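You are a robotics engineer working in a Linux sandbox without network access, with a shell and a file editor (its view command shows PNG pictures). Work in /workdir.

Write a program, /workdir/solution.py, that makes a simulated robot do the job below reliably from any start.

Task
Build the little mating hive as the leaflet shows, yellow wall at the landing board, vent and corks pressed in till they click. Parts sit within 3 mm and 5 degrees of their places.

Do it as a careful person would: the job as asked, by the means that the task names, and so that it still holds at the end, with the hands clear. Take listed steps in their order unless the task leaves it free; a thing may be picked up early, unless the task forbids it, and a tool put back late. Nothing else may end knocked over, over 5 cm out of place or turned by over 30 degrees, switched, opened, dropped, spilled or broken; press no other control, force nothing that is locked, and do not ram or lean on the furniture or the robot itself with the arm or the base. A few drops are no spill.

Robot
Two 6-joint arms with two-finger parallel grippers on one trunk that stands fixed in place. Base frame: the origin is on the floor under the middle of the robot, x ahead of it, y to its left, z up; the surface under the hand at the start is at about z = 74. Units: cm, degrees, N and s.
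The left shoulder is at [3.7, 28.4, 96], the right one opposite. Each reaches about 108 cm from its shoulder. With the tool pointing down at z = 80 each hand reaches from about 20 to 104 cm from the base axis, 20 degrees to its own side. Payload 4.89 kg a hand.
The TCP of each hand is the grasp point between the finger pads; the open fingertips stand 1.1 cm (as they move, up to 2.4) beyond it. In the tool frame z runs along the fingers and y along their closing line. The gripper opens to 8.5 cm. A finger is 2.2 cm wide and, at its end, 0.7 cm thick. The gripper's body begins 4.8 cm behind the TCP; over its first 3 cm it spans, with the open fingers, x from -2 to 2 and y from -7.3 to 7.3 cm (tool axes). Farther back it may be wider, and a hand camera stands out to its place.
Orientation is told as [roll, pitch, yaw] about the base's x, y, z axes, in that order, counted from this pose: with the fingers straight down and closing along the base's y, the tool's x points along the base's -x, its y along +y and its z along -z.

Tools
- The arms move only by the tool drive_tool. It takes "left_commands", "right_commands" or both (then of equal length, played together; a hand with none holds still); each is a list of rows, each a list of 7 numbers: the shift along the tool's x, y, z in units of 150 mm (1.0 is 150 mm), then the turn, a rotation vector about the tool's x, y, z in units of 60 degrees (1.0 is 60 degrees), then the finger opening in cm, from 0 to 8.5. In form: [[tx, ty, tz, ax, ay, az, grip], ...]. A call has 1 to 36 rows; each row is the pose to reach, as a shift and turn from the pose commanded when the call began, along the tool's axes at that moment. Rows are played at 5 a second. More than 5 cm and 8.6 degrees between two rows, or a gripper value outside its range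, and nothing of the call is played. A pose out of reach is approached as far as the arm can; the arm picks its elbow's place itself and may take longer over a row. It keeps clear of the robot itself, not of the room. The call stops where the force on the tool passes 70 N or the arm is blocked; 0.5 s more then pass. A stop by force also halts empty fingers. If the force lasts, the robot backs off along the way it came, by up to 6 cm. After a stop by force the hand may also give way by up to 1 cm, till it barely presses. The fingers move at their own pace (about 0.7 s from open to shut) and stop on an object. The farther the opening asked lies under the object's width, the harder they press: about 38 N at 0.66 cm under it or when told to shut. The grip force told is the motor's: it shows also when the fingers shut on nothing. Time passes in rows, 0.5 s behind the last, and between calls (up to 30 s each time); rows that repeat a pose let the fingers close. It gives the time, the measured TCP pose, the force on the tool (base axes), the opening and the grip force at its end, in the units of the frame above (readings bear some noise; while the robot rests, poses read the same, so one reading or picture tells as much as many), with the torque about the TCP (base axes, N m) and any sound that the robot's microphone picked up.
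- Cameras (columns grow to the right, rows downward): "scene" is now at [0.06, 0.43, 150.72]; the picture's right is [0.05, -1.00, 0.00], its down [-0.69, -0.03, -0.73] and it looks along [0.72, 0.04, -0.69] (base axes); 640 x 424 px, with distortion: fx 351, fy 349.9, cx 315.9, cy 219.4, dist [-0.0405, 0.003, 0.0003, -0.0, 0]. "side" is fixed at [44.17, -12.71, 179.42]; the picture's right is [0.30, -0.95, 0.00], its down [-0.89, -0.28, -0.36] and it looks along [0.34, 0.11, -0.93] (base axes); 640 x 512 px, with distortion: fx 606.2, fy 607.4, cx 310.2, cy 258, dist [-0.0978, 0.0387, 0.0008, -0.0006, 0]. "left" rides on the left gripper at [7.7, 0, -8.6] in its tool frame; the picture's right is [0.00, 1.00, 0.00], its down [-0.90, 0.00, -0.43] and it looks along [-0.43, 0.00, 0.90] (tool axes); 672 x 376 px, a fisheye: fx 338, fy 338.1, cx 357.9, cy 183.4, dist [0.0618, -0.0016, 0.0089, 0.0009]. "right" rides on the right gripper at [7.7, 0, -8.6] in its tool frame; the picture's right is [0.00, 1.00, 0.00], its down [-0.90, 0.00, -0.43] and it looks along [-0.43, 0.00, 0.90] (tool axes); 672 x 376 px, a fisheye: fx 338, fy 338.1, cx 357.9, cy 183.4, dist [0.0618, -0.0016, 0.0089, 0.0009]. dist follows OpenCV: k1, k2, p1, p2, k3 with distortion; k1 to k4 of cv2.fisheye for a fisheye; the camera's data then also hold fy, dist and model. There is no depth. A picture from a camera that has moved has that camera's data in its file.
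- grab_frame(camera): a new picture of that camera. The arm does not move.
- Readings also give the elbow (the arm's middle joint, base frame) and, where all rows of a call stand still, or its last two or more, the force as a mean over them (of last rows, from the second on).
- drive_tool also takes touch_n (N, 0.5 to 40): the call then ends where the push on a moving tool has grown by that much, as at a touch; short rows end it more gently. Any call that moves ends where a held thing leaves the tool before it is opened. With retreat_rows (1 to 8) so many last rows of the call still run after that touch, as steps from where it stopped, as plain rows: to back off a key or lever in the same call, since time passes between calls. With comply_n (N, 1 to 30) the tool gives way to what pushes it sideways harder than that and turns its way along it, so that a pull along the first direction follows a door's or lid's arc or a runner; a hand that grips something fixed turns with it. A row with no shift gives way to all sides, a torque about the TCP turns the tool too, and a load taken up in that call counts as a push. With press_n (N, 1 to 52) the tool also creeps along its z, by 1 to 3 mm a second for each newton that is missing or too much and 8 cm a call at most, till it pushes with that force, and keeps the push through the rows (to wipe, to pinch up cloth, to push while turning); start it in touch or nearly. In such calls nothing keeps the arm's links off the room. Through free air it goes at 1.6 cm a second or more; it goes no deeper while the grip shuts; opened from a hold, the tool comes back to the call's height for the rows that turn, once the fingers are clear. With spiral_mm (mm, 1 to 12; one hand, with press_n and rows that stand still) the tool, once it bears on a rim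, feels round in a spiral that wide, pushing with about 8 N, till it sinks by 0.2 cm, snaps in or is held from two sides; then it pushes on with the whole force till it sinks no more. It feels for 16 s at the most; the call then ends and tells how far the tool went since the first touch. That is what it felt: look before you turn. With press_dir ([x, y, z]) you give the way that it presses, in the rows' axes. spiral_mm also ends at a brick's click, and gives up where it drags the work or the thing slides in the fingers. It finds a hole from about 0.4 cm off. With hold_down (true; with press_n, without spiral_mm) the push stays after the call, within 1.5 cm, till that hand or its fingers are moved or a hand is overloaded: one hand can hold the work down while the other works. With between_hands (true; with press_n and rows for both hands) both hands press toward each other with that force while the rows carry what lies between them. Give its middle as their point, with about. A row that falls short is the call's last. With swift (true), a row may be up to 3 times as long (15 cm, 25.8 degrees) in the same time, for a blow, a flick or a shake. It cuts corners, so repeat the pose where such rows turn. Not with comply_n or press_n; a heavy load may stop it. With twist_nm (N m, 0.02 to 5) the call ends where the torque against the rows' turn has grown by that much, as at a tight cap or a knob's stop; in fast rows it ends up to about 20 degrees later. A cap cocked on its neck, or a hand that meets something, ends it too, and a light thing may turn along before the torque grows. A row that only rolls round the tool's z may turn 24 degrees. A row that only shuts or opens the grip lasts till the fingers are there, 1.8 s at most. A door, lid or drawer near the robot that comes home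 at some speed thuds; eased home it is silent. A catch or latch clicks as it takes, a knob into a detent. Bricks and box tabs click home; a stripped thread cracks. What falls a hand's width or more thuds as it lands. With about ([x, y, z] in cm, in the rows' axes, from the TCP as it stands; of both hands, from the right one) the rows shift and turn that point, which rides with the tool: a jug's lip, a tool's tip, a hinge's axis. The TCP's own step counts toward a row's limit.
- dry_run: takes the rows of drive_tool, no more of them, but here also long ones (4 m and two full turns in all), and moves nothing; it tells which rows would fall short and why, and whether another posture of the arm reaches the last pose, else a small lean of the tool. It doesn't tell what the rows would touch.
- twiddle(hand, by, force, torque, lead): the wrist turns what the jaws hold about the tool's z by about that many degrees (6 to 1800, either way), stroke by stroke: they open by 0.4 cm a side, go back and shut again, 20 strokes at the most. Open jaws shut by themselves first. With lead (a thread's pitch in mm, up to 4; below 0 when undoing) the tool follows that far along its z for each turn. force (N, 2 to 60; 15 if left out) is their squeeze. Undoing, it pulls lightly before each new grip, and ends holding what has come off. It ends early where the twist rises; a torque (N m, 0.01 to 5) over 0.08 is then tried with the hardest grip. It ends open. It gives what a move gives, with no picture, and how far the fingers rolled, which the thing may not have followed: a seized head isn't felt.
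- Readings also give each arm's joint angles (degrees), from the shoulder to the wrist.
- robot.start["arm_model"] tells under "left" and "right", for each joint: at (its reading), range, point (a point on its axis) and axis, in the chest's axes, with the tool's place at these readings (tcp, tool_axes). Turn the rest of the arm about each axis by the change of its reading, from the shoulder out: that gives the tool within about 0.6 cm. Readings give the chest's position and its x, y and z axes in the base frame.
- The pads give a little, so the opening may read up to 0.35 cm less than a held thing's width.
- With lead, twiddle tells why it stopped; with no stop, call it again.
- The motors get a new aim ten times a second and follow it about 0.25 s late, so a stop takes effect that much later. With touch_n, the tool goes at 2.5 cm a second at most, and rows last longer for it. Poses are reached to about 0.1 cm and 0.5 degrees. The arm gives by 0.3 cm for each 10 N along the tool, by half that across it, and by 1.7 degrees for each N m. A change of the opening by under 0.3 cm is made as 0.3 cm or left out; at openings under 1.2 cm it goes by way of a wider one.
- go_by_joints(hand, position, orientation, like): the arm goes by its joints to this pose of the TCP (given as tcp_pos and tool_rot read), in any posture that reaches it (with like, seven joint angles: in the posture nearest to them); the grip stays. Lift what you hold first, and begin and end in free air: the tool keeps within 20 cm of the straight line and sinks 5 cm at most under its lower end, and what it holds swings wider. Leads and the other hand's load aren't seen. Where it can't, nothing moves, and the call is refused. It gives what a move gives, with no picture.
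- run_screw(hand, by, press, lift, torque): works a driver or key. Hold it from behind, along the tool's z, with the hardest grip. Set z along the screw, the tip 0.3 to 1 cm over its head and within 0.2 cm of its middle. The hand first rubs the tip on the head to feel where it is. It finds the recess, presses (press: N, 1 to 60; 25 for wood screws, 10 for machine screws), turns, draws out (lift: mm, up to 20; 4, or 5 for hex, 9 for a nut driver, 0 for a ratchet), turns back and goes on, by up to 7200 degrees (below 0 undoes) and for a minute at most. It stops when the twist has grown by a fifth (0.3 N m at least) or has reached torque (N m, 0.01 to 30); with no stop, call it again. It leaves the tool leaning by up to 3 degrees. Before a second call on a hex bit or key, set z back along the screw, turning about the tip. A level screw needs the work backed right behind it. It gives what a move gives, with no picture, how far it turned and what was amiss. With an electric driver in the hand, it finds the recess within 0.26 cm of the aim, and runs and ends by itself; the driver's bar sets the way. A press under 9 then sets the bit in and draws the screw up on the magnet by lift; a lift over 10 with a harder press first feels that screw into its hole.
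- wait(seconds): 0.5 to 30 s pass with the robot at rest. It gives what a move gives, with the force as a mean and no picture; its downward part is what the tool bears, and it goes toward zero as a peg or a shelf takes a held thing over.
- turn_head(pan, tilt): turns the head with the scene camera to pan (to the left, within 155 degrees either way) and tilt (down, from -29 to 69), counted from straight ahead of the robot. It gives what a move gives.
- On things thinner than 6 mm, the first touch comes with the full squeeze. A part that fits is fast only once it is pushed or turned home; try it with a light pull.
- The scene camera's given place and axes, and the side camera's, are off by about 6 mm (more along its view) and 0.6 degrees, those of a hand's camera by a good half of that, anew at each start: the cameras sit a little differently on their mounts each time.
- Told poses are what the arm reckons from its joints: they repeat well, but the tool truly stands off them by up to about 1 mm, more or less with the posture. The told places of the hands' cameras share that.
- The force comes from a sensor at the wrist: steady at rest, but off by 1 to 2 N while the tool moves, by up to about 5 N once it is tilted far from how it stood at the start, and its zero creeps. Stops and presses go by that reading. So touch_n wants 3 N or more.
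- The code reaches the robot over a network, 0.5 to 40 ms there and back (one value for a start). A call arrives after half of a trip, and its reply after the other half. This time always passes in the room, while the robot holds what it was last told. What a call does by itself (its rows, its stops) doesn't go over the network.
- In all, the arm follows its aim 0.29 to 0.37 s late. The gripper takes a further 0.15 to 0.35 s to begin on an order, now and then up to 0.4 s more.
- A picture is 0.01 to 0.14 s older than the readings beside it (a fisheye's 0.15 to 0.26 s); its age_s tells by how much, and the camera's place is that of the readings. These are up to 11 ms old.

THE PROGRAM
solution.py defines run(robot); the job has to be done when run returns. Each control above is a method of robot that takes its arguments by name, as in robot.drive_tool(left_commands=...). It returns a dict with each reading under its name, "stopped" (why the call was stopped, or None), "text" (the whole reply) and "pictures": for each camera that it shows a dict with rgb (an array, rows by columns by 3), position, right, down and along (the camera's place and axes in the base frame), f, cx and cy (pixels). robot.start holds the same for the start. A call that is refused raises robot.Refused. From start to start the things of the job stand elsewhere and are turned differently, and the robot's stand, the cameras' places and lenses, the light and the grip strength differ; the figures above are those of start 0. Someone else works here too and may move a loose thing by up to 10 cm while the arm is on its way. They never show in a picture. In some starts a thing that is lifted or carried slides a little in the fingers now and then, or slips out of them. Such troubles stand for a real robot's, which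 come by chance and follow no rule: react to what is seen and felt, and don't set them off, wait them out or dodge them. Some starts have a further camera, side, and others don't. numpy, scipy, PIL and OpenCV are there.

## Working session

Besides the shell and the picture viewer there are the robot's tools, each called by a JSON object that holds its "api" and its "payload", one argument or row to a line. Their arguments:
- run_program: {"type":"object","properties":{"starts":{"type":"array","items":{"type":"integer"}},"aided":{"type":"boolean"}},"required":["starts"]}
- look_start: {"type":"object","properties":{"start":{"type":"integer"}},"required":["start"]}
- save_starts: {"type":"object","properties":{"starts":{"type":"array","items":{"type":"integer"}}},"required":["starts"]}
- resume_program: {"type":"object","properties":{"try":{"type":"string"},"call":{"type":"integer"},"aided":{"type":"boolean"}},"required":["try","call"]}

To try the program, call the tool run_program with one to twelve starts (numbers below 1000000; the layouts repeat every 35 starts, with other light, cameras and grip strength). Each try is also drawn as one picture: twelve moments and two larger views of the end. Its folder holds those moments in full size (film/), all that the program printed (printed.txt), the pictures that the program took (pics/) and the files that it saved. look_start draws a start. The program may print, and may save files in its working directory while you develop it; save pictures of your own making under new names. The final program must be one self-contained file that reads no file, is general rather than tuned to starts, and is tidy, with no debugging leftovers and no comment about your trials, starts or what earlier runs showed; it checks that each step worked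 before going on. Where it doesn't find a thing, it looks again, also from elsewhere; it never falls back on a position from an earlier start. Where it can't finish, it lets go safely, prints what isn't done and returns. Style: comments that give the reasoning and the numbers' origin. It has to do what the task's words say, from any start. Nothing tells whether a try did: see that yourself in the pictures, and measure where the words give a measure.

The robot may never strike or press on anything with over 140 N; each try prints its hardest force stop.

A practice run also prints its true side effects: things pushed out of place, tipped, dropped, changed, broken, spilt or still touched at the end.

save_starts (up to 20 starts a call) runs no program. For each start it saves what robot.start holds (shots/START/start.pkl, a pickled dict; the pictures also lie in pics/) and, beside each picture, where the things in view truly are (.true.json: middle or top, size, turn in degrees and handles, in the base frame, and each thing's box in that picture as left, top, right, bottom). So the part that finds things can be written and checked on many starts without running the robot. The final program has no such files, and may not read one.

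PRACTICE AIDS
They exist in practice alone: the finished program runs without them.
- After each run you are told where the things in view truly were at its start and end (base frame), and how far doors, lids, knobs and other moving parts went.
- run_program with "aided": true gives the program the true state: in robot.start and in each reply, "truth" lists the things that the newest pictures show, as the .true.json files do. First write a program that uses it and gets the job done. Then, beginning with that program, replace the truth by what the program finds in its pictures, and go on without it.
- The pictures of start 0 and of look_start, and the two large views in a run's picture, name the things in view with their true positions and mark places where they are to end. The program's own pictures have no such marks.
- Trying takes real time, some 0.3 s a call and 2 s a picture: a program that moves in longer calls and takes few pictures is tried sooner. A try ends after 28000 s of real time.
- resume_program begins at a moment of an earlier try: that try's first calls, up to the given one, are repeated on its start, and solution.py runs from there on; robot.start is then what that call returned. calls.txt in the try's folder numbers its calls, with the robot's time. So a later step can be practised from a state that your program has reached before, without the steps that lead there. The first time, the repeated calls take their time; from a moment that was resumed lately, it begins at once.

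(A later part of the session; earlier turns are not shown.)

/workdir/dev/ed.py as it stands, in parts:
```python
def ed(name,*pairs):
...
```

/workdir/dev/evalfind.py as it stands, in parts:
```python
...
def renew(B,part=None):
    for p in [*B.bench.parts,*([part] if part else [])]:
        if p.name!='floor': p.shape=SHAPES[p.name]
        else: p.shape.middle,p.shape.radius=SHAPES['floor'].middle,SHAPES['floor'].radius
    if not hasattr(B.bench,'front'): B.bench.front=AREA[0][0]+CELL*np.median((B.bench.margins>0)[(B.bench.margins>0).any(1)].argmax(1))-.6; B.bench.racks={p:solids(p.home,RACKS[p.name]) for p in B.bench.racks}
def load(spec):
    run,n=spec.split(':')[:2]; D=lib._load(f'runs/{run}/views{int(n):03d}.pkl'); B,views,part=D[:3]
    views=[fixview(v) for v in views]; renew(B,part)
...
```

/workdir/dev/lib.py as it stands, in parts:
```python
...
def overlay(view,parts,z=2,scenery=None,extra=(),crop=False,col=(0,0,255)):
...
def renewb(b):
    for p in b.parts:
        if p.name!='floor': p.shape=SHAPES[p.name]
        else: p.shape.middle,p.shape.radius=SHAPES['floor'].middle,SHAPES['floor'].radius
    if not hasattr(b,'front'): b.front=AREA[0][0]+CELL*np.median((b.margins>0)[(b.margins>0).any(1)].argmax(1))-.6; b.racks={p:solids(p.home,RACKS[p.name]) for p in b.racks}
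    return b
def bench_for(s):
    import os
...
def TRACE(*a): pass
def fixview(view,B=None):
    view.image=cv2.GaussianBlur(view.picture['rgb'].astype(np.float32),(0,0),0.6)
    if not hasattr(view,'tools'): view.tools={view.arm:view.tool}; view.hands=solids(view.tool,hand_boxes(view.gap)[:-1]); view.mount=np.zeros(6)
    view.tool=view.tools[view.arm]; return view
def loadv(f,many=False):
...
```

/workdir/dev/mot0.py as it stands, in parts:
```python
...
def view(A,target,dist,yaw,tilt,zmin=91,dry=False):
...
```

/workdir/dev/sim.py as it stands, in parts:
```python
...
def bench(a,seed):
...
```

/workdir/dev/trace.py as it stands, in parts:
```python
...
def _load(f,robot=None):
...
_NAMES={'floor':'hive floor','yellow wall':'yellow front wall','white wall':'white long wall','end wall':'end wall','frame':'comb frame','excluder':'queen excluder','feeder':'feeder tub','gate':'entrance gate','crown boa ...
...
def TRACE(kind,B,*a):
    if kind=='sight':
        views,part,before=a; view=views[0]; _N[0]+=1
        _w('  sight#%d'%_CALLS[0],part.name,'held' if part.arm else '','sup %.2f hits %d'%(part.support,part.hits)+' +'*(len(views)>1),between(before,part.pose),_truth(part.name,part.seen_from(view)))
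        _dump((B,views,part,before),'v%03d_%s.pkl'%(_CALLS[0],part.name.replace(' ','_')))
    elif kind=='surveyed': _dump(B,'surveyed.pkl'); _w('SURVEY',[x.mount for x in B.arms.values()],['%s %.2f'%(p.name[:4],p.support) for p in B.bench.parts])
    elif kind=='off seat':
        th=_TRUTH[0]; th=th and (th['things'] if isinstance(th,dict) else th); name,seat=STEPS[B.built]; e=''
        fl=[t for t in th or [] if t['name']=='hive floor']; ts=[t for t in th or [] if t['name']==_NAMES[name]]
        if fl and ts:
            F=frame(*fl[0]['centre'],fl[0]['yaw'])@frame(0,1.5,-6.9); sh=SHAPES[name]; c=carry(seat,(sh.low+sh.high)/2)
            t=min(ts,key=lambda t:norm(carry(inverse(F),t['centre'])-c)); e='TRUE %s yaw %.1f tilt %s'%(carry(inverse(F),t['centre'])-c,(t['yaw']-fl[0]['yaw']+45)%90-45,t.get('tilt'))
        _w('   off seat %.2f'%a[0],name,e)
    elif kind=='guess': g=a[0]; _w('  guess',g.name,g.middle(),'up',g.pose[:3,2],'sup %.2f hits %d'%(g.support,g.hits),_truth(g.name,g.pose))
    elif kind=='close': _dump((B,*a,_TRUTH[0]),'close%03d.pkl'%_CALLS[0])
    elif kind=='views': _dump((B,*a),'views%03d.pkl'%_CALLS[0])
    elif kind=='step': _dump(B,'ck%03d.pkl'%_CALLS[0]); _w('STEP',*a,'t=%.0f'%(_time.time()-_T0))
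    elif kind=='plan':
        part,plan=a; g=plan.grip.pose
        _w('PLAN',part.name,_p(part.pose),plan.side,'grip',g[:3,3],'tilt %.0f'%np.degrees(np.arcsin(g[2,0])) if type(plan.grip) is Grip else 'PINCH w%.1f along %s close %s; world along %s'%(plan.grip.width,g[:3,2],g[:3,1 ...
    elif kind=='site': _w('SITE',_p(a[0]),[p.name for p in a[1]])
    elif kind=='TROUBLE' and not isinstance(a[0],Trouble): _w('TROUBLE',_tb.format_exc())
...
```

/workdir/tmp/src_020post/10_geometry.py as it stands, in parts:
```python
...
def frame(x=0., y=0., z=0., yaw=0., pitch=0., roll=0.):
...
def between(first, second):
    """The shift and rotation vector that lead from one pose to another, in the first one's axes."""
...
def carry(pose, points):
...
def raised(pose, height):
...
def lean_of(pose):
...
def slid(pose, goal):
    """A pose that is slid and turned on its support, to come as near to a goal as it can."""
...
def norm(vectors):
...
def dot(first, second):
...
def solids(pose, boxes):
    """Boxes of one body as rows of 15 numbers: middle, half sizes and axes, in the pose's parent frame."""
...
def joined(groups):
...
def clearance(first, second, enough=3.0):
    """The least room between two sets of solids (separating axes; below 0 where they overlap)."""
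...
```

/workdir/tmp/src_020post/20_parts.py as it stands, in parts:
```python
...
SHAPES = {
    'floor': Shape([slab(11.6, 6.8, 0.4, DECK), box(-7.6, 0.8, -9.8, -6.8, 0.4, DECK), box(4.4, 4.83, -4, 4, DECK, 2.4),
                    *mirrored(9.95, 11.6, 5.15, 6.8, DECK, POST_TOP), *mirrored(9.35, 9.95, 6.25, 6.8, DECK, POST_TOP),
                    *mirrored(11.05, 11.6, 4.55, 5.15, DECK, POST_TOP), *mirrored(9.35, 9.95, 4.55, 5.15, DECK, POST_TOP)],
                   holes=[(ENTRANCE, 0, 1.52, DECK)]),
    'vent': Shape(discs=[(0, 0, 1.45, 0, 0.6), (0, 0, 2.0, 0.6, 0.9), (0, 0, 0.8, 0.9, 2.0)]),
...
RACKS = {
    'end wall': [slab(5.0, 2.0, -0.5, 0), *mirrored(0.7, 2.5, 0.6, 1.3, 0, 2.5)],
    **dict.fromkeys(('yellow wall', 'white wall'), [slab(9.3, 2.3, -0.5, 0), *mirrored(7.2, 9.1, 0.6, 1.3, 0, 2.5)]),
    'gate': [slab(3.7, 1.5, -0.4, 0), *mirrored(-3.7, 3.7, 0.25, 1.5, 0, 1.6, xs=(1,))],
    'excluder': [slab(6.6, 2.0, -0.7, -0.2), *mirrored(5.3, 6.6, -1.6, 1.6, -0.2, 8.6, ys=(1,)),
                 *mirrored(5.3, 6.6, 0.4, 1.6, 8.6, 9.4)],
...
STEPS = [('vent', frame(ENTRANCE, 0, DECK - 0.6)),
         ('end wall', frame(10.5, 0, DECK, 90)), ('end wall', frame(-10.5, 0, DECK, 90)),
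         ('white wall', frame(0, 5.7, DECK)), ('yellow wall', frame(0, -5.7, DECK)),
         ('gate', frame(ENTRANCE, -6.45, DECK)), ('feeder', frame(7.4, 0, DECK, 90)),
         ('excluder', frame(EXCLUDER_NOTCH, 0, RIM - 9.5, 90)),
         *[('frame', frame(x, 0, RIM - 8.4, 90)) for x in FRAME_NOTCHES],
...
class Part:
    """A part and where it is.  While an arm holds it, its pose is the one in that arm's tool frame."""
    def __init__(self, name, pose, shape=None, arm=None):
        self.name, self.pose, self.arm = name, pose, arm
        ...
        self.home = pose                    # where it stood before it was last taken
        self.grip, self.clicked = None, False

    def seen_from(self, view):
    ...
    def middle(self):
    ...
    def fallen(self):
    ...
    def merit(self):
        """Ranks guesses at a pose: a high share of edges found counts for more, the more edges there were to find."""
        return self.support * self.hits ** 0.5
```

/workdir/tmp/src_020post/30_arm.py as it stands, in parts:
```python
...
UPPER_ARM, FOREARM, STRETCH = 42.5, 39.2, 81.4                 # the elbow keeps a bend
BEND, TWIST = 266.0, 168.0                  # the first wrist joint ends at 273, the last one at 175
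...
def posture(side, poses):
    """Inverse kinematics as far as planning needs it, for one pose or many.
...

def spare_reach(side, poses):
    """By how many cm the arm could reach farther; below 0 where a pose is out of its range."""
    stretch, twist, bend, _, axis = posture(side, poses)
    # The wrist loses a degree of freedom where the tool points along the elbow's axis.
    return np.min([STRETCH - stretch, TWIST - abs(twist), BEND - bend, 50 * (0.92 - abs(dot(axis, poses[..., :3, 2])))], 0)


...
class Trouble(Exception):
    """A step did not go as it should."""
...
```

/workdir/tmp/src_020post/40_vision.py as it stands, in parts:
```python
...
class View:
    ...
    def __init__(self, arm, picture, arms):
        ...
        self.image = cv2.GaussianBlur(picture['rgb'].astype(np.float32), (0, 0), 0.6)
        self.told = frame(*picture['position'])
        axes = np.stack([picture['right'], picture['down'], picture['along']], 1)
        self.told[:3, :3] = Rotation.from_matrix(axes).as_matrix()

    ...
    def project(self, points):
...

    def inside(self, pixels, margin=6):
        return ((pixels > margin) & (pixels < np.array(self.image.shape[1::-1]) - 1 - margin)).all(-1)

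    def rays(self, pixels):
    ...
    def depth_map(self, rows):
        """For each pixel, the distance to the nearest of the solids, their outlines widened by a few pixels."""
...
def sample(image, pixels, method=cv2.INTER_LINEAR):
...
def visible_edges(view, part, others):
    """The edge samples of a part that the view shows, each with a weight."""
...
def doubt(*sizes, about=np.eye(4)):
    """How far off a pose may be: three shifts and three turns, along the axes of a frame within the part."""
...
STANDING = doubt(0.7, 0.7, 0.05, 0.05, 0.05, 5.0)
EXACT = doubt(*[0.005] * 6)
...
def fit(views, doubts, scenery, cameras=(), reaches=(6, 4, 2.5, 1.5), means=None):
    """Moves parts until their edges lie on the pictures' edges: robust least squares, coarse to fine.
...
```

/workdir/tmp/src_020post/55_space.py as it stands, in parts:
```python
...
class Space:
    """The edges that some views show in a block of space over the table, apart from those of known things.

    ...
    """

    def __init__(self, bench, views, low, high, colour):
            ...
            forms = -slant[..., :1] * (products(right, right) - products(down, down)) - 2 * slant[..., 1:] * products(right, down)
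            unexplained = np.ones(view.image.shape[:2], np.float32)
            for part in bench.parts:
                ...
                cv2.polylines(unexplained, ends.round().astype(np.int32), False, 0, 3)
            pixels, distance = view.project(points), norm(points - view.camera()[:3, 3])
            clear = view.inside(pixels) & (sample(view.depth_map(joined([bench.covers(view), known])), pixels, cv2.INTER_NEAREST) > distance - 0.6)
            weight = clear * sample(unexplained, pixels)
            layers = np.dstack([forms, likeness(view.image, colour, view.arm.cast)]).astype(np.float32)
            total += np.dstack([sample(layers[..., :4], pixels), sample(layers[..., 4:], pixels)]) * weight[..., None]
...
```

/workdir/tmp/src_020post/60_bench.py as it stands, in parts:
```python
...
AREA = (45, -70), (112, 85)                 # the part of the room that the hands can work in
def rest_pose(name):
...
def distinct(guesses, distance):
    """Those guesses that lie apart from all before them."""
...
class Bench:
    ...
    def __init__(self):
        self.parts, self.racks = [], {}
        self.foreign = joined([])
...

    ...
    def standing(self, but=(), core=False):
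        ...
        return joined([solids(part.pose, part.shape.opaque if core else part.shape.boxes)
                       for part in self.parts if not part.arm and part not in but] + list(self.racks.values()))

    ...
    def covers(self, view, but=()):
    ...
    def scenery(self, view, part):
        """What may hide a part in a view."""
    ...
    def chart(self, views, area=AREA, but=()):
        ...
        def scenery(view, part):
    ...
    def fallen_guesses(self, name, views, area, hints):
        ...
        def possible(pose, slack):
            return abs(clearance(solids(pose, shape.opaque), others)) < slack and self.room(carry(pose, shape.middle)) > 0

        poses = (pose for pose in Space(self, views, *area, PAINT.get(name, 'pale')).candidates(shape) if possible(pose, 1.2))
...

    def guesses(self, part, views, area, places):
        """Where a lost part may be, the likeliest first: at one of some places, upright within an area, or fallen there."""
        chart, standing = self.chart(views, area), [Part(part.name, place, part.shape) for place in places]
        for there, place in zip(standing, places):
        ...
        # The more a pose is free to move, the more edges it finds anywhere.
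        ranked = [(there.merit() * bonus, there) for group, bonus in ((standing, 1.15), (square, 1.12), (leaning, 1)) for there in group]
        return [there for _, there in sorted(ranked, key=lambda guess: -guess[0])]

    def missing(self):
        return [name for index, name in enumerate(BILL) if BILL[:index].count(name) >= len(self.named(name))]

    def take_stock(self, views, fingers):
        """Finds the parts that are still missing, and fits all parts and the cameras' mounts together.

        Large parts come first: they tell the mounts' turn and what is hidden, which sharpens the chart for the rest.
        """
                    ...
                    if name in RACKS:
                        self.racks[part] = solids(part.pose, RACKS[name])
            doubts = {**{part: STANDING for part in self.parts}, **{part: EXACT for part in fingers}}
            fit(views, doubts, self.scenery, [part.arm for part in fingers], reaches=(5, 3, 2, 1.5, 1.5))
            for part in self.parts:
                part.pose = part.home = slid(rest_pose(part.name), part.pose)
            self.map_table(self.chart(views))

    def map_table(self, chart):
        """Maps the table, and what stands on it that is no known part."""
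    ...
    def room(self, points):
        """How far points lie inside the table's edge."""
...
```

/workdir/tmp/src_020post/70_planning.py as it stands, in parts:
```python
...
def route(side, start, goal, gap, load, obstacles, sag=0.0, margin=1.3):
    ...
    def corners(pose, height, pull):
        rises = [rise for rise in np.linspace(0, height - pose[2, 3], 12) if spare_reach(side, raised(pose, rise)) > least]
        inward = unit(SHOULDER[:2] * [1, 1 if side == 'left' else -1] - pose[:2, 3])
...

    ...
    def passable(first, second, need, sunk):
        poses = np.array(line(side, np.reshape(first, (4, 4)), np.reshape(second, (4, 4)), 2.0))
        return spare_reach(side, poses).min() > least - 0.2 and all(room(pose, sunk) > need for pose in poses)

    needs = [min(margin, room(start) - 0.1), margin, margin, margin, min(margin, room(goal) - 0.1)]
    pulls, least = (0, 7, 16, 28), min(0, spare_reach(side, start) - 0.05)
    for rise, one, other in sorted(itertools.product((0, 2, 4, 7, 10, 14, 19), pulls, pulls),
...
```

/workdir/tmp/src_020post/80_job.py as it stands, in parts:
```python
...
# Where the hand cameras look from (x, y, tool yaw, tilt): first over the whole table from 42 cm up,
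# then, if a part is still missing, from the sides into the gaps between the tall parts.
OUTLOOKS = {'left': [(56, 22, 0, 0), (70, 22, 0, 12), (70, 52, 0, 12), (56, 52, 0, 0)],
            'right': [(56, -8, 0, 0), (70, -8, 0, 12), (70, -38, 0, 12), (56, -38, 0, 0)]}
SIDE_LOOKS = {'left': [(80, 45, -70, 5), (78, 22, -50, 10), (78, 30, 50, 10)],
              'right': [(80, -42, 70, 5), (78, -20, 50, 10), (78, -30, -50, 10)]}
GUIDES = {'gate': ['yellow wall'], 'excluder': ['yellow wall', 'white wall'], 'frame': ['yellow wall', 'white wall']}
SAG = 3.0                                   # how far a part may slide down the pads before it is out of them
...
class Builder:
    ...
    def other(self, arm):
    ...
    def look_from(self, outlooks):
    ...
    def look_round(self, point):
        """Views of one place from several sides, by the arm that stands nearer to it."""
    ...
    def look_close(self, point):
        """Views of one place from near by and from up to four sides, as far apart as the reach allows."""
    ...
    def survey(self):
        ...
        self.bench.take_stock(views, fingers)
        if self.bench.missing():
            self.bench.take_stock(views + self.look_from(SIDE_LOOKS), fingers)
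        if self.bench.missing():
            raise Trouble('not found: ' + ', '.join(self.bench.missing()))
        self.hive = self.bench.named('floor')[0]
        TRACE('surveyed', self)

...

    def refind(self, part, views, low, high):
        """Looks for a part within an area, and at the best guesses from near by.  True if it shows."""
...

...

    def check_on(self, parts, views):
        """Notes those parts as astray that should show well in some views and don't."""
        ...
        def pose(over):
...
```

```bash
cd /workdir && cat runs/021_start109/log.txt; tail -5 runs/021_start109/replies.txt | cut -c1-900; cat > tmp/cal1.py <<'EOF'
from lib import *
import lib,glob
for f in sorted(glob.glob('runs/021_*/cal.pkl')):
    B,views,side,close,fingers,th=lib._load(f); b=B.bench
    for v in views+side+[v for p,c in close for v in c]: fixview(v)
    def report(tag):
        o=[]
        for p,c in close:
            g=Part(p.name,p.pose); b.parts.remove(p)
            fit(c,{g:doubt(.3,.3,.3,5,5,5,about=frame(*g.shape.middle))},b.scenery); o.append('%s %.2f z%.2f'%(p.name[:4],g.support,between(p.pose,g.pose)[2])); b.parts.append(p)
        print('  ',tag,o,[a.mount for a in B.arms.values()])
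    print(f,len(side)); report('before'); t=time.time(); P={p:p.pose for p in b.parts}
    doubts = {**{part: STANDING for part in b.parts}, **{part: EXACT for part in fingers}}
    fit(views+side, doubts, b.scenery, [part.arm for part in fingers], reaches=(5, 3, 2, 1.5, 1.5))
    for part in b.parts: part.pose = part.home = slid(rest_pose(part.name), part.pose)
    print('   t %.1f'%(time.time()-t),'shift',np.mean([p.pose[:2,3]-P[p][:2,3] for p in b.parts],0),'sup %.2f'%np.mean([p.support for p in b.parts]),[round(p.support,2) for p in fingers]); report('after ')
EOF
./py tmp/cal1.py
```

```text
 44 END t=174
40 drive_tool {'right_commands': 18} time_s: 116.3 | left_tcp_pos: [37.96, 54.0, 107.95] | left_tool_rot: [-0.1, -0.3, 0.1] | left_contact_force: [0.3, -0.8, 0.3] | left_wrist_torque: [0.11, 0.05, -0.02] | left_finger_gap: 8.52 | left_grasp_force: 0.3 | left_joint angles: [-43.9, -24.8, 0.0, 118.4, 93.7, 89.7, -43.8] | left_elbow: [-6.41, 29.11, 134.6] | right_tcp_pos: [77.64, -21.0, 93.61] | right_tool_rot: [0.1, -20.1, 43.8] | right_contact_force: [-0.1, 0.9, 0.0] | right_wrist_torque: [-0.12, 0.0, -0.02] | right_finger_gap: 8.52 | right_grasp_force: 0.2 | right_joint angles: [1.6, 31.1, 0.0, 87.4, 133.6, 76.6, -40.5] | right_elbow: [27.9, -40.7, 132.4] | right joints allow a turn about the tool's z of: [210.0, -130.0] | chest position: [-0.01, 0.02, 96.0] | chest axes: [[1.0, 0.0, 0.0], [0.0, 1.0, 0.0], [0.0, 0.0, 1.0]] | head pan, tilt: [6.4, 34.9]
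41 drive_tool {'right_commands': 22} time_s: 121.5 | left_tcp_pos: [37.96, 54.01, 107.95] | left_tool_rot: [-0.1, -0.3, 0.1] | left_contact_force: [0.6, -0.3, 0.4] | left_mean force: [0.47, -0.4, 0.32] | left_wrist_torque: [0.05, 0.09, -0.01] | left_finger_gap: 8.52 | left_grasp_force: 0.0 | left_joint angles: [-43.9, -24.8, 0.0, 118.4, 93.7, 89.7, -43.8] | left_elbow: [-6.41, 29.11, 134.6] | right_tcp_pos: [79.35, -22.98, 93.61] | right_tool_rot: [-0.2, -20.1, 170.0] | right_contact_force: [-0.3, 0.0, -1.7] | right_mean force: [-0.36, -0.27, -1.46] | right_wrist_torque: [0.04, 0.0, -0.01] | right_finger_gap: 8.52 | right_grasp_force: 0.2 | right_joint angles: [2.9, 52.5, 0.0, 40.7, 73.6, 85.4, -167.9] | right_elbow: [39.69, -39.59, 121.91] | right joints allow a turn about the tool's z of: [340.0, 0.0] | chest position: [-0.01, 0.02, 96.0] | chest axes: [[1.0, 0.0, 0.0], [0.0, 1.0, 0.0]
42 grab_frame {'camera': 'right'} taken
43 drive_tool {'right_commands': 5} time_s: 123.5 | left_tcp_pos: [37.96, 54.0, 107.95] | left_tool_rot: [-0.1, -0.3, 0.1] | left_contact_force: [0.6, -0.3, 0.2] | left_mean force: [0.49, -0.38, 0.34] | left_wrist_torque: [0.03, 0.08, 0.0] | left_finger_gap: 8.52 | left_grasp_force: 0.1 | left_joint angles: [-43.9, -24.8, 0.0, 118.4, 93.7, 89.7, -43.8] | left_elbow: [-6.41, 29.11, 134.6] | right_tcp_pos: [80.29, -23.12, 96.44] | right_tool_rot: [-0.2, -20.1, 170.0] | right_contact_force: [0.0, -0.5, -2.0] | right_mean force: [-0.25, -0.76, -1.55] | right_wrist_torque: [0.11, 0.06, -0.03] | right_finger_gap: 8.52 | right_grasp_force: 0.1 | right_joint angles: [2.7, 54.6, 0.0, 32.6, 67.6, 85.5, -168.0] | right_elbow: [40.61, -39.61, 120.61] | right joints allow a turn about the tool's z of: [340.0, 0.0] | chest position: [-0.01, 0.02, 96.0] | chest axes: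 [[1.0, 0.0, 0.0], [0.0, 1.0, 0.0], 
44 drive_tool {'right_commands': 5} time_s: 125.5 | left_tcp_pos: [37.96, 54.01, 107.95] | left_tool_rot: [-0.1, -0.3, 0.1] | left_contact_force: [0.5, -0.3, 0.2] | left_mean force: [0.5, -0.38, 0.35] | left_wrist_torque: [0.04, 0.07, -0.02] | left_finger_gap: 8.52 | left_grasp_force: 0.1 | left_joint angles: [-43.9, -24.8, 0.0, 118.4, 93.7, 89.7, -43.8] | left_elbow: [-6.41, 29.11, 134.6] | right_tcp_pos: [81.31, -23.34, 99.29] | right_tool_rot: [-0.2, -20.1, 170.0] | right_contact_force: [-0.5, -1.2, -1.4] | right_mean force: [-0.65, -0.94, -0.84] | right_wrist_torque: [0.2, -0.03, -0.07] | right_finger_gap: 8.52 | right_grasp_force: 0.1 | right_joint angles: [2.6, 58.5, 0.0, 21.0, 59.8, 85.5, -168.1] | right_elbow: [42.2, -39.7, 118.2] | right joints allow a turn about the tool's z of: [340.0, 0.0] | chest position: [-0.01, 0.02, 96.0] | chest axes: [[1.0, 0.0, 0.0], [0.0, 1.0, 0.0], 
runs/021_start108/cal.pkl 6
   before ['excl 0.57 z0.02', 'gate 0.54 z0.02', 'vent 0.47 z0.14', 'cork 0.49 z0.03'] [array([ 0.13,  0.26, -0.39, -0.12,  0.3 ,  0.05]), array([ 0.06,  0.23,  0.81,  0.02,  0.19, -0.1 ])]
   t 0.9 shift [-0.01  0.02] sup 0.68 [np.float64(0.41), np.float64(0.46)]
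   after  ['excl 0.64 z0.02', 'gate 0.60 z-0.01', 'vent 0.48 z0.11', 'cork 0.51 z-0.01'] [array([ 0.12,  0.25, -0.38, -0.09,  0.31,  0.02]), array([ 0.07,  0.21,  0.82,  0.03,  0.22, -0.1 ])]
runs/021_start110/cal.pkl 6
   before ['excl 0.70 z0.04', 'gate 0.58 z0.04', 'vent 0.48 z-0.01', 'cork 0.50 z-0.07'] [array([ 0.31,  0.05, -0.44, -0.02,  0.14,  0.14]), array([ 0.02,  0.34, -0.01, -0.56,  0.18,  0.08])]
   t 1.0 shift [-0.06  0.  ] sup 0.72 [np.float64(0.38), np.float64(0.44)]
   after  ['excl 0.75 z0.01', 'gate 0.60 z-0.02', 'vent 0.52 z-0.01', 'cork 0.57 z-0.07'] [array([ 0.28,  0.06, -0.41,  0.03,  0.1 ,  0.16]), array([ 0.03,  0.36, -0.04, -0.44,  0.17,  0.1 ])]
runs/021_start111/cal.pkl 6
   before ['excl 0.72 z-0.04', 'gate 0.52 z-0.10', 'vent 0.55 z0.04', 'cork 0.58 z-0.20'] [array([ 0.12, -0.05,  0.02,  0.16, -0.05, -0.15]), array([-0.26,  0.46,  0.46, -0.03,  0.37, -0.11])]
   t 1.0 shift [0.1  0.06] sup 0.74 [np.float64(0.4), np.float64(0.5)]
   after  ['excl 0.69 z-0.03', 'gate 0.65 z-0.05', 'vent 0.53 z0.07', 'cork 0.65 z-0.09'] [array([ 0.11, -0.07,  0.04, -0.04,  0.03, -0.09]), array([-0.26,  0.41,  0.54, -0.16,  0.41, -0.06])]
runs/021_start116/cal.pkl 6
   before ['excl 0.69 z0.04', 'gate 0.72 z-0.01', 'vent 0.53 z-0.17', 'cork 0.69 z-0.26'] [array([ 0.35,  0.06, -1.1 ,  0.02,  0.01, -0.32]), array([ 0.08,  0.08, -0.37, -0.03, -0.18, -0.07])]
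   t 1.0 shift [0.05 0.01] sup 0.71 [np.float64(0.38), np.float64(0.47)]
   after  ['excl 0.69 z0.04', 'gate 0.70 z-0.00', 'vent 0.53 z-0.07', 'cork 0.67 z-0.17'] [array([ 0.34,  0.01, -1.07, -0.2 ,  0.02, -0.26]), array([ 0.09,  0.05, -0.37, -0.12, -0.2 , -0.02])]
```

```bash
cd /workdir && cat > tmp/cl2.py <<'EOF'
from lib import *
import lib,glob
from evalfind import renew
ims=[]
for f in ['111/close275','116/close045','110/close665','110/close627','111/close264']:
    B,close,part,guess,views,th=lib._load('runs/020_start%s.pkl'%f)
    close=[fixview(v) for v in close]; renew(B,part); guess.shape=SHAPES[guess.name]
    ims.append(np.hstack([cv2.resize(overlay(v,[guess],z=3,scenery=B.bench.scenery,crop=True),(250,200)) for v in (close*4)[:4]]))
cv2.imwrite('tmp/g1.png',np.vstack(ims))
EOF
./py tmp/cl2.py; grep -n "guess\|TROUBLE\|STEP\|INDUCED" runs/020_start111/log.txt | sed -n 8,30p | cut -c1-200
```

```text
73:177 STEP 4 yellow wall t=901
85:207 STEP 5 gate t=998
88:215 INDUCED DROP gate due 15.2
89:217    TROUBLE the part slipped out of the right hand
90:225   guess gate [ 65.82 -28.57  80.78] up [ 0.36 -0.52 -0.77] sup 0.31 hits 105 TRUE-est [  2.77  37.01 -20.19] yaw -7.7 tilt 180 (est 140.6) z [74.0, 79.6]
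91:235   guess gate [ 64.87 -32.18  83.04] up [-1.    0.01 -0.  ] sup 0.34 hits 181 TRUE-est [-15.51 -43.19   3.34] yaw -4.0 tilt 180 (est 90.1) z [74.0, 79.6]
92:235   guess gate [ 59.4  -17.11  78.4 ] up [-0.  0.  1.] sup 0.18 hits 40 TRUE-est [-30.42   2.23  -1.6 ] yaw -3.7 tilt 180 (est 0.0) z [74.0, 79.6]
93:253   guess gate [61.81 13.24 76.8 ] up [ 0. -0. -1.] sup 0.48 hits 564 TRUE-est [-0.06  0.02 -0.  ] yaw -0.4 tilt 180 (est 180.0) z [74.0, 79.6]
94:264   guess gate [61.91 13.23 76.8 ] up [-0. -0. -1.] sup 0.34 hits 220 TRUE-est [-0.06  0.11  0.  ] yaw -1.4 tilt 180 (est nan) z [74.0, 79.6]
95:264   guess gate [67.89 -9.72 78.59] up [ 1.   -0.01  0.  ] sup 0.65 hits 232 TRUE-est [ 1.4  23.01 -6.24] yaw -14.1 tilt 180 (est 89.8) z [74.0, 79.6]
96:275   guess gate [67.96 -9.61 78.8 ] up [ 1.   -0.01 -0.  ] sup 0.57 hits 107 TRUE-est [ -2.24 -22.85  -6.28] yaw -30.8 tilt 180 (est 90.3) z [74.0, 79.6]
99:275    TROUBLE cannot get hold of the fallen gate
112:294    TROUBLE cannot get hold of the fallen gate
114:294 STEP 6 feeder t=1477
117:300 INDUCED DROP feeder due 6.1
118:302    TROUBLE the part slipped out of the right hand
119:310   guess feeder [ 83.86 -28.48  78.7 ] up [0. 0. 1.] sup 0.79 hits 656 TRUE-est [-0.06  0.01 -0.  ] yaw 0.4 tilt 0 (est 0.0) z [74.0, 83.4]
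138:350 STEP 7 excluder t=1650
149:382 STEP 8 frame t=1731
161:414 STEP 9 frame t=1806
172:446 STEP 10 frame t=1876
175:453 INDUCED DROP frame due 4.4
177:455    TROUBLE the part slipped out of the right hand
```

View /workdir/tmp/g1.png

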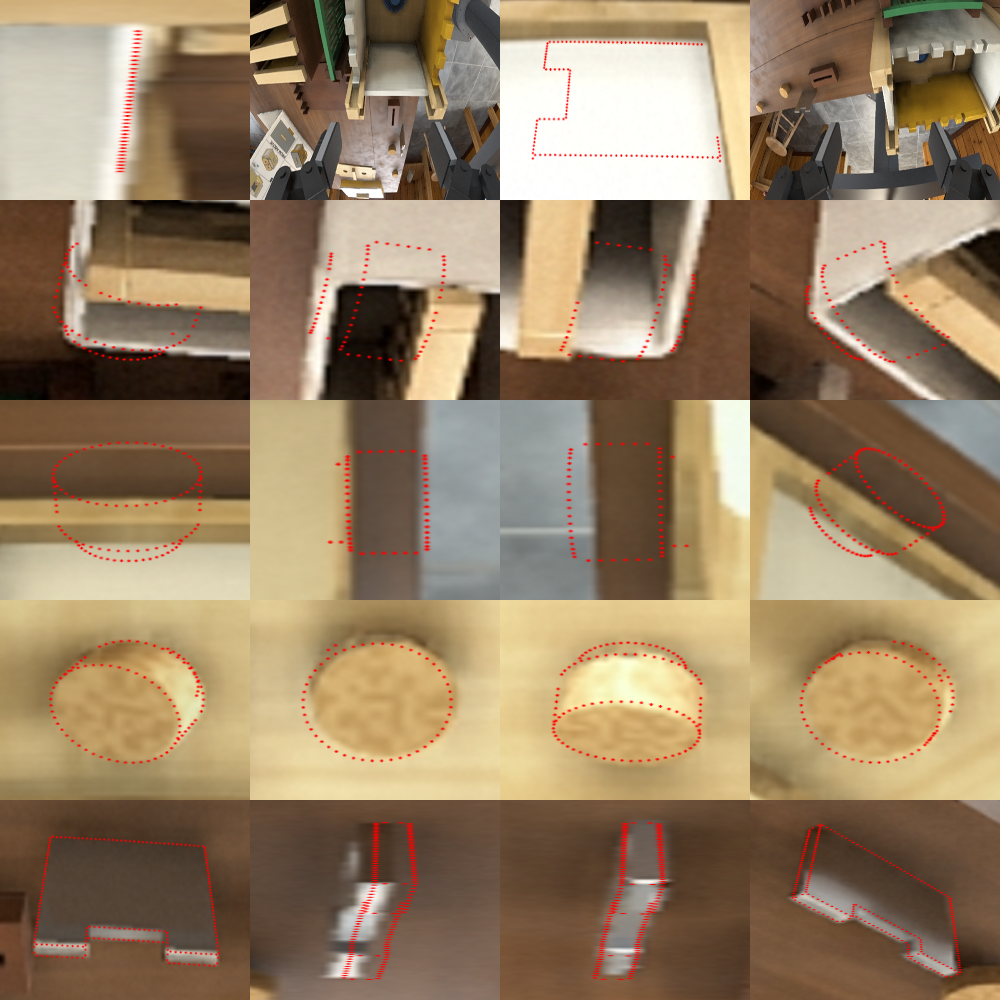

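```bash
cd /workdir && cat dev/ed.py && cat > tmp/e1.py <<'EOF'
from ed import ed
ed('30', '''def spare_reach(side, poses):
    """By how many cm the arm could reach farther; below 0 where a pose is out of its range."""
    stretch, twist, bend, _, axis = posture(side, poses)
    # The wrist loses a degree of freedom where the tool points along the elbow's axis.
    return np.min([STRETCH - stretch, TWIST - abs(twist), BEND - bend, 50 * (0.92 - abs(dot(axis, poses[..., :3, 2])))], 0)
''','''def spare_reach(side, poses, passing=False):
    """By how many cm the arm could reach farther; below 0 where a pose is out of its range.

    The wrist joints come nearer to their ends only in passing, so that there is a way out of every pose.
    """
    stretch, twist, bend, _, axis = posture(side, poses)
    # The wrist loses a degree of freedom where the tool points along the elbow's axis.
    wrist = np.min([TWIST - abs(twist), BEND - bend, 50 * (0.92 - abs(dot(axis, poses[..., :3, 2])))], 0)
    return np.minimum(STRETCH - stretch, wrist + [0, 5][passing])
''')
ed('70', 'if spare_reach(side, raised(pose, rise)) > least]','if spare_reach(side, raised(pose, rise), passing=True) > least]',
 'return spare_reach(side, poses).min() > least - 0.2','return spare_reach(side, poses, passing=True).min() > least - 0.2',
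 'min(0, spare_reach(side, start) - 0.05)','min(0, spare_reach(side, start, passing=True) - 0.05)')
ed('40', '''        self.told = frame(*picture['position'])
''','''        self.usable = np.pad(np.ones(np.subtract(self.image.shape[:2], 14), np.uint8), 7)      # without a border
        self.told = frame(*picture['position'])
''','''    def inside(self, pixels, margin=6):
        return ((pixels > margin) & (pixels < np.array(self.image.shape[1::-1]) - 1 - margin)).all(-1)
''','''    def inside(self, pixels):
        pixels = np.clip(pixels + 0.5, 0, np.array(self.usable.shape[::-1]) - 1).astype(int)
        return self.usable[pixels[..., 1], pixels[..., 0]] > 0
''')
ed('55', ('            unexplained = np.ones(','            pixels, distance ='),'',
 '''            clear = view.inside(pixels) & (sample(view.depth_map(joined([bench.covers(view), known])), pixels, cv2.INTER_NEAREST) > distance - 0.6)
            weight = clear * sample(unexplained, pixels)
''','''            depth = sample(view.depth_map(joined([bench.covers(view), known])), pixels, cv2.INTER_NEAREST)
            weight = np.float32(view.inside(pixels) & (depth > distance - 0.6))
''','"""The edges that some views show in a block of space over the table, apart from those of known things.','"""The edges that some views show in a block of space over the table.')
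ed('60','''    def guesses(self, part, views, area, places):
        """Where a lost part may be, the likeliest first: at one of some places, upright within an area, or fallen there."""
''','''    def unexplained(self, view):
        """A view without the edges of the known parts, from which a search could piece together almost anything."""
        rest = copy.copy(view)
        rest.usable = view.usable.copy()
        for part in self.parts:
            edges, _ = visible_edges(view, part, self.scenery(view, part))
            ends = view.project(carry(part.seen_from(view), edges[:, :1] + edges[:, 1:2] * [[-0.2], [0.2]]))
            cv2.polylines(rest.usable, ends.round().astype(np.int32), False, 0, 3)
        return rest

    def guesses(self, part, views, area, places):
        """Where a lost part may be, the likeliest first: at one of some places, upright within an area, or fallen there."""
        views = [self.unexplained(view) for view in views]
''',
'''            return abs(clearance(solids(pose, shape.opaque), others)) < slack and self.room(carry(pose, shape.middle)) > 0
''','''            body = solids(pose, shape.opaque)
            return abs(clearance(body, others)) < slack < clearance(body, self.foreign) and self.room(carry(pose, shape.middle)) > 0
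''',
'''            doubts = {**{part: STANDING for part in self.parts}, **{part: EXACT for part in fingers}}
            fit(views, doubts, self.scenery, [part.arm for part in fingers], reaches=(5, 3, 2, 1.5, 1.5))
            for part in self.parts:
                part.pose = part.home = slid(rest_pose(part.name), part.pose)
            self.map_table(self.chart(views))
''','''            self.adjust(views, fingers)
            self.map_table(self.chart(views))
''',
'''    def take_stock(self, views, fingers):
        """Finds the parts that are still missing, and fits all parts and the cameras' mounts together.
''','''    def adjust(self, views, fingers):
        """Fits all parts and the cameras' mounts together."""
        doubts = {**{part: STANDING for part in self.parts}, **{part: EXACT for part in fingers}}
        fit(views, doubts, self.scenery, [part.arm for part in fingers], reaches=(5, 3, 2, 1.5, 1.5))
        for part in self.parts:
            part.pose = part.home = slid(rest_pose(part.name), part.pose)
        self.racks = [solids(part.pose, RACKS[part.name]) for part in self.parts if part.name in RACKS]

    def take_stock(self, views, fingers):
        """Finds the parts that are still missing.
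''',
'''                        self.racks[part] = solids(part.pose, RACKS[name])''','''                        self.racks.append(solids(part.pose, RACKS[name]))''',
'self.parts, self.racks = [], {}','self.parts, self.racks = [], []',
'+ list(self.racks.values()))','+ self.racks)')
ed('80','''        if self.bench.missing():
            self.bench.take_stock(views + self.look_from(SIDE_LOOKS), fingers)
        if self.bench.missing():
            raise Trouble('not found: ' + ', '.join(self.bench.missing()))
''','''        views += self.look_from(SIDE_LOOKS)
        self.bench.adjust(views, fingers)
        if self.bench.missing():
            self.bench.take_stock(views, fingers)
        if self.bench.missing():
            raise Trouble('not found: ' + ', '.join(self.bench.missing()))
''','''# then, if a part is still missing, from the sides into the gaps between the tall parts.''','''# then from the sides, which shows the gaps between the tall parts and how the cameras are turned.''')
EOF
./py tmp/e1.py; grep -n "racks" src/*.py dev/*.py | cut -c1-170
```

```text
def ed(name,*pairs):
    import glob
    p=glob.glob('/workdir/src/%s*.py'%name)[0] if name[0].isdigit() else '/workdir/'+name; s=open(p).read()
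    for a,b in zip(pairs[::2],pairs[1::2]):
        if isinstance(a,tuple):
            i=s.index(a[0]); j=s.index(a[1],i) if a[1] else len(s); s=s[:i]+b+s[j:]
        else:
            assert s.count(a)==1,(s.count(a),a); s=s.replace(a,b)
    open(p,'w').write(s)
src/20_parts.py:116:# The racks that hold the parts which cannot stand alone.  Each begins with its plate, which lies on the table.
src/60_bench.py:29:    """The parts, their racks and whatever else is in the way."""
src/60_bench.py:32:        self.parts, self.racks = [], []
src/60_bench.py:44:        """The solids of the racks and of the parts that no hand holds."""
src/60_bench.py:46:                       for part in self.parts if not part.arm and part not in but] + self.racks)
src/60_bench.py:157:        self.racks = [solids(part.pose, RACKS[part.name]) for part in self.parts if part.name in RACKS]
src/60_bench.py:172:                        self.racks.append(solids(part.pose, RACKS[name]))
src/70_planning.py:243:    The racks lie within the right arm's reach and the covers within the left one's, and the floor
dev/evalfind.py:8:    if not hasattr(B.bench,'front'): B.bench.front=AREA[0][0]+CELL*np.median((B.bench.margins>0)[(B.bench.margins>0).any(1)].argmax(1))-.6; B.bench.rack
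dev/lib.py:40:    if not hasattr(b,'front'): b.front=AREA[0][0]+CELL*np.median((b.margins>0)[(b.margins>0).any(1)].argmax(1))-.6; b.racks={p:solids(p.home,RACKS[p.name]) 
dev/lib.py:51:        if p.name in RACKS: B.racks[p]=solids(p.pose,RACKS[p.name])
dev/x_skip.py:16:    for p in bad: s.bench.parts.remove(p); s.bench.racks[object()]=p.solids()
```

```bash
cd /workdir && cat > tmp/e2.py <<'EOF'
from ed import ed
ed('20','''        self.grip, self.clicked = None, False
''','''        self.grip, self.clicked, self.credit = None, False, 1.0
''','return self.support * self.hits ** 0.5','return self.credit * self.support * self.hits ** 0.5')
ed('60',('        ranked = [(there.merit() * bonus','    def missing'),'''        for group, credit in ((standing, 1.15), (square, 1.12)):
            for there in group:
                there.credit = credit
        return sorted(standing + square + leaning, key=Part.merit, reverse=True)

''')
ed('80',('    def refind(','    def check_on('),'''    def guesses(self, part, views, middle, reach, *more):
        """Where a lost part may be within reach of a point, or at its old place or its seat."""
        places = [part.home] + [self.hive.pose @ seat for name, seat in STEPS[self.built:][:1] if name == part.name]
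        area = np.maximum(middle - reach, AREA[0]), np.minimum(middle + reach, AREA[1])
        return self.bench.guesses(part, views, area, [*places, *more])

    def inspect(self, part, guess, views):
        """A guess as it shows from near by.  Only a large part that stands upright is sure from afar."""
        if guess.support > SURE and not guess.fallen() and not part.shape.round:
            return guess
        self.bench.parts.append(guess)
        try:
            close = self.look_close(guess.middle())
        finally:
            self.bench.parts.remove(guess)
        TRACE('close', self, close, part, guess, views)
        return self.guesses(part, close if len(close) > 2 else close + views, guess.middle()[:2], part.shape.radius + 3, guess.pose)[0]

    def search(self, part):
        """Finds a part that was moved or has fallen: round its last place first, then all over the table."""
        if part in self.bench.parts:
            self.bench.parts.remove(part)
        point, views, found = part.middle()[:2], [], []
        for wide in (False, True):
            views += self.look_from(OUTLOOKS) if wide else self.look_round(point)
            TRACE('views', self, views, part, _TRUTH[0])
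            guesses = [guess for middle in (TILES if wide else [point]) for guess in self.guesses(part, views, middle, 22)]
            fresh = distinct(found + sorted(guesses, key=Part.merit, reverse=True), 3.0)
            for guess in [guess for guess in fresh if guess not in found and guess.support > 0.3][:4 if wide else 2]:
                TRACE('guess', self, guess)
                if all(other.support < SURE for other in found):
                    found.append(self.inspect(part, guess, views))
                    TRACE('guess', self, found[-1])
            best = max((guess for guess in found if guess.support > 0.4), key=Part.merit, default=None)
            if best and best.support > SURE:
                break
        if not best:
            raise Trouble('cannot find the ' + part.name)
        part.pose = best.pose
        self.bench.parts.append(part)
        self.astray.remove(part)
        self.check_on([other for other in self.bench.parts if other is not part and norm(other.middle()[:2] - point) < 20], views)

''','''GUIDES = {''','''TILES = np.array(list(itertools.product((70, 95), range(-50, 71, 30))))     # the search goes over the table piece by piece
SURE = 0.5                                  # no false guess finds this share of its edges
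GUIDES = {''')
ed('dev/lib.py',"b.racks={p:solids(p.home,RACKS[p.name]) for p in b.racks}\n","b.racks={p:solids(p.home,RACKS[p.name]) for p in b.racks}\n    if isinstance(b.racks,dict): b.racks=list(b.racks.values())\n",
 "B.racks[p]=solids(p.pose,RACKS[p.name])","B.racks.append(solids(p.pose,RACKS[p.name]))",
 "    view.tool=view.tools[view.arm]; return view","    view.usable=np.pad(np.ones(np.subtract(view.image.shape[:2], 14), np.uint8), 7)\n    view.tool=view.tools[view.arm]; return view",
 "LOG=[]\n","LOG=[]; Part.credit=1.0\n")
ed('dev/evalfind.py',"for p in B.bench.racks}\n","for p in B.bench.racks}\n    if isinstance(B.bench.racks,dict): B.bench.racks=list(B.bench.racks.values())\n")
ed('dev/x_skip.py',"s.bench.racks[object()]=p.solids()","s.bench.racks.append(p.solids())")
EOF
./py tmp/e2.py
cat > tmp/cl3.py <<'EOF'
from lib import *
import lib,glob
from evalfind import renew
seen=[]
for f in sorted(glob.glob('runs/020_*/close*.pkl'))[int(sys.argv[1])::2]:
    B,close,part,guess,views,th=lib._load(f)
    if any(norm(guess.middle()-m)<.3 for m in seen): continue
    seen.append(guess.middle())
    close=[fixview(v) for v in close]; views=[fixview(v) for v in views]; renew(B,part); guess.shape=SHAPES[guess.name]
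    th=th['things'] if isinstance(th,dict) else th
    ts=[t for t in th if t['name']==lib._NAMES[part.name]]
    e=lambda g:min([norm(np.array(t['centre'])-g.middle()) for t in ts]+[99])
    s0=guess.support; t=time.time()
    g=B.guesses(part, close if len(close) > 2 else close + views, guess.middle()[:2], part.shape.radius + 3, guess.pose)[0]
    print(f[14:-4],part.name,len(close),'far %.2f e%.1f -> %.2f/%d e%.1f lean %.0f'%(s0,e(guess),g.support,g.hits,e(g),lean_of(g.pose)),g.middle(),'t%.0f'%(time.time()-t),flush=True)
EOF
(./py tmp/cl3.py 0 > tmp/o0.txt 2>&1 & ./py tmp/cl3.py 1 > tmp/o1.txt 2>&1; wait); sort tmp/o0.txt tmp/o1.txt
```

```text
107/close301 excluder 4 far 0.76 e0.1 -> 0.54/342 e0.1 lean 85 [ 72.69 -11.83  76.58] t8
108/close317 excluder 4 far 0.49 e0.1 -> 0.38/240 e0.1 lean 90 [ 60.85 -18.37  74.3 ] t8
108/close346 excluder 4 far 0.52 e0.1 -> 0.41/254 e0.1 lean 90 [ 60.87 -18.38  74.3 ] t8
108/close451 frame 4 far 0.70 e0.1 -> 0.58/509 e0.1 lean 70 [92.21 -5.95 76.29] t8
109/close061 vent 4 far 0.63 e0.2 -> 0.37/148 e0.2 lean 180 [ 64.55 -11.82  75.  ] t9
109/close090 vent 4 far 0.67 e0.1 -> 0.37/146 e0.2 lean 180 [ 64.49 -11.8   75.  ] t8
109/close104 vent 1 far 0.42 e49.7 -> 0.30/228 e49.6 lean 58 [ 99.36 -47.27  76.02] t10
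109/close113 vent 4 far 0.35 e62.0 -> 0.14/60 e62.1 lean 48 [ 81.16 -69.8   90.28] t5
109/close124 vent 4 far 0.38 e23.3 -> 0.38/85 e25.0 lean 120 [66.11 10.84 84.99] t8
109/close127 vent 1 far 0.38 e49.6 -> 0.32/251 e49.7 lean 45 [ 99.82 -46.94  76.05] t9
109/close130 vent 1 far 0.42 e49.9 -> 0.27/143 e50.2 lean 50 [99.86 23.61 75.27] t10
109/close134 vent 2 far 0.43 e66.2 -> 0.33/232 e66.1 lean 139 [101.14  43.03  74.97] t14
109/close144 vent 3 far 0.49 e65.9 -> 0.31/71 e69.8 lean 117 [97.71 49.3  78.7 ] t8
109/close166 vent 2 far 0.46 e66.1 -> 0.39/254 e66.1 lean 54 [100.92  43.11  75.29] t14
109/close172 vent 3 far 0.37 e66.4 -> 0.37/87 e66.7 lean 74 [100.31  44.31  75.62] t7
109/close178 vent 3 far 0.36 e49.7 -> 0.21/47 e49.6 lean 61 [98.71 23.88 77.5 ] t6
109/close184 vent 3 far 0.33 e57.4 -> 0.22/41 e57.6 lean 108 [93.47 37.77 75.63] t8
109/close190 vent 3 far 0.34 e70.4 -> 0.24/68 e67.6 lean 16 [99.58 45.8  74.98] t8
109/close200 vent 4 far 0.39 e69.2 -> 0.05/12 e69.2 lean 72 [71.64 56.79 76.8 ] t8
109/close211 vent 4 far 0.39 e69.2 -> 0.06/15 e69.1 lean 73 [71.63 56.67 76.82] t8
109/close226 vent 1 far 0.45 e50.0 -> 0.29/134 e50.0 lean 58 [ 99.47 -47.73  75.93] t8
109/close228 vent 1 far 0.51 e54.8 -> 0.51/168 e54.9 lean 130 [107.44 -44.26  86.28] t8
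109/close316 end wall 4 far 0.81 e0.2 -> 0.66/233 e0.2 lean 172 [90.56 -6.98 79.18] t8
109/close751 cork 4 far 0.75 e0.0 -> 0.52/189 e0.0 lean 0 [66.17  9.37 75.  ] t6
110/close220 yellow wall 4 far 0.46 e0.3 -> 0.62/595 e0.2 lean 0 [ 81.84 -15.27  79.3 ] t9
110/close276 gate 4 far 0.74 e0.0 -> 0.66/200 e0.1 lean 93 [70.39  6.26 75.96] t7
110/close361 excluder 4 far 0.66 e0.2 -> 0.68/308 e0.2 lean 4 [ 73.58 -21.44  78.82] t8
110/close627 cork 4 far 0.51 e0.1 -> 0.37/75 e0.1 lean 23 [65.99  6.26 86.83] t8
110/close655 cork 4 far 0.49 e0.1 -> 0.33/117 e0.3 lean 168 [65.95  6.22 87.15] t7
110/close665 cork 4 far 0.40 e13.6 -> 0.29/50 e11.7 lean 88 [59.02  3.41 78.06] t8
110/close685 cork 4 far 0.39 e11.1 -> 0.22/50 e7.1 lean 90 [59.25  7.01 85.09] t8
110/close695 cork 4 far 0.35 e0.6 -> 0.32/101 e0.2 lean 152 [65.93  6.28 87.05] t8
111/close235 gate 4 far 0.31 e42.2 -> 0.28/101 e46.0 lean 27 [ 64.84 -32.15  83.03] t6
111/close264 gate 4 far 0.48 e0.1 -> 0.34/216 e0.1 lean 180 [61.91 13.24 76.8 ] t8
111/close275 gate 4 far 0.65 e23.9 -> 0.46/64 e23.9 lean 91 [67.97 -9.65 78.79] t7
116/close045 cork 4 far 0.44 e47.3 -> 0.25/56 e44.8 lean 89 [ 64.48 -21.54  84.94] t8
116/close053 cork 4 far 0.33 e48.9 -> 0.23/52 e48.6 lean 100 [ 89.16 -19.21  84.95] t8
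116/close081 cork 4 far 0.57 e65.3 -> 0.55/243 e65.2 lean 180 [ 66.45 -43.12  75.  ] t6
116/close117 cork 4 far 0.34 e20.0 -> 0.22/52 e21.0 lean 90 [85.47 28.06 77.37] t8
116/close145 cork 4 far 0.52 e18.0 -> 0.52/169 e18.0 lean 92 [69.25  4.52 75.42] t7
116/close178 cork 4 far 0.55 e17.1 -> 0.66/237 e17.2 lean 0 [68.28  5.16 75.  ] t7
116/close238 vent 4 far 0.67 e0.1 -> 0.54/205 e0.2 lean 0 [68.95 37.15 75.  ] t7
116/close285 end wall 4 far 0.74 e0.0 -> 0.64/280 e0.1 lean 135 [ 73.45 -22.53  79.79] t8
116/close430 yellow wall 4 far 0.71 e0.1 -> 0.60/613 e0.1 lean 8 [ 83.64 -15.39  80.54] t8
```

```bash
cd /workdir && cat > tmp/cl4.py <<'EOF'
from lib import *
import lib,glob
from evalfind import renew
M={}
for f in sorted(glob.glob('runs/021_*/cal.pkl')):
    B,views,side,close,fingers,th=lib._load(f); b=renewb(B.bench)
    for v in views+side: fixview(v)
    b.adjust(views+side,fingers); M[f[14:17]]={k:a.mount for k,a in B.arms.items()}
for f in ['108/close317','108/close451','110/close627','111/close264','110/close220','116/close238','116/close145','111/close275','110/close665','109/close061','109/close124','109/close166']:
    B,close,part,guess,views,th=lib._load('runs/020_start%s.pkl'%f)
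    close=[fixview(v) for v in close]; renew(B,part); guess.shape=SHAPES[guess.name]; p0=guess.pose; o=[]
    close=[B.bench.unexplained(v) for v in close]
    D=doubt(.3,.3,.3,5,5,5,about=frame(*guess.shape.middle))
    def t(): guess.pose=p0; fit(close,{guess:D},B.bench.scenery); o.append('%.2f dz%.2f'%(guess.support,(guess.pose[:3,3]-p0[:3,3])[2]))
    def mean():
        guess.pose=p0; fit(close,{guess:D},B.bench.scenery,close); m=np.mean([v.mount for v in close],0)
        for v in close: v.mount=m*[1,1,0,1,1,1]
        t()
        for v in close: v.mount=np.zeros(6)
    t(); mean()
    if f[:3] in M:
        for k,a in B.arms.items(): a.mount=M[f[:3]][k]
        t(); mean()
    print(f,part.name,o)
EOF
./py tmp/cl4.py
```

```text
108/close317 excluder ['0.37 dz0.00', '0.57 dz-0.05', '0.45 dz-0.05', '0.58 dz-0.06']
108/close451 frame ['0.60 dz-0.18', '0.65 dz-0.16', '0.66 dz-0.21', '0.67 dz-0.17']
110/close627 cork ['0.37 dz-0.02', '0.47 dz-0.11', '0.44 dz-0.05', '0.47 dz-0.14']
111/close264 gate ['0.35 dz-0.17', '0.47 dz-0.20', '0.41 dz-0.07', '0.47 dz-0.14']
110/close220 yellow wall ['0.33 dz-0.15', '0.35 dz-0.24', '0.35 dz-0.22', '0.37 dz-0.24']
116/close238 vent ['0.53 dz-0.13', '0.54 dz-0.20', '0.52 dz-0.07', '0.54 dz-0.18']
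116/close145 cork ['0.56 dz-0.12', '0.57 dz-0.14', '0.56 dz-0.08', '0.56 dz-0.12']
111/close275 gate ['0.37 dz0.06', '0.36 dz0.05', '0.36 dz0.10', '0.35 dz0.02']
110/close665 cork ['0.23 dz-0.19', '0.29 dz-0.15', '0.27 dz-0.23', '0.28 dz-0.22']
109/close061 vent ['0.36 dz-0.03', '0.65 dz-0.11']
109/close124 vent ['0.32 dz-0.56', '0.28 dz0.01']
109/close166 vent ['0.37 dz0.29', '0.43 dz0.24']
```

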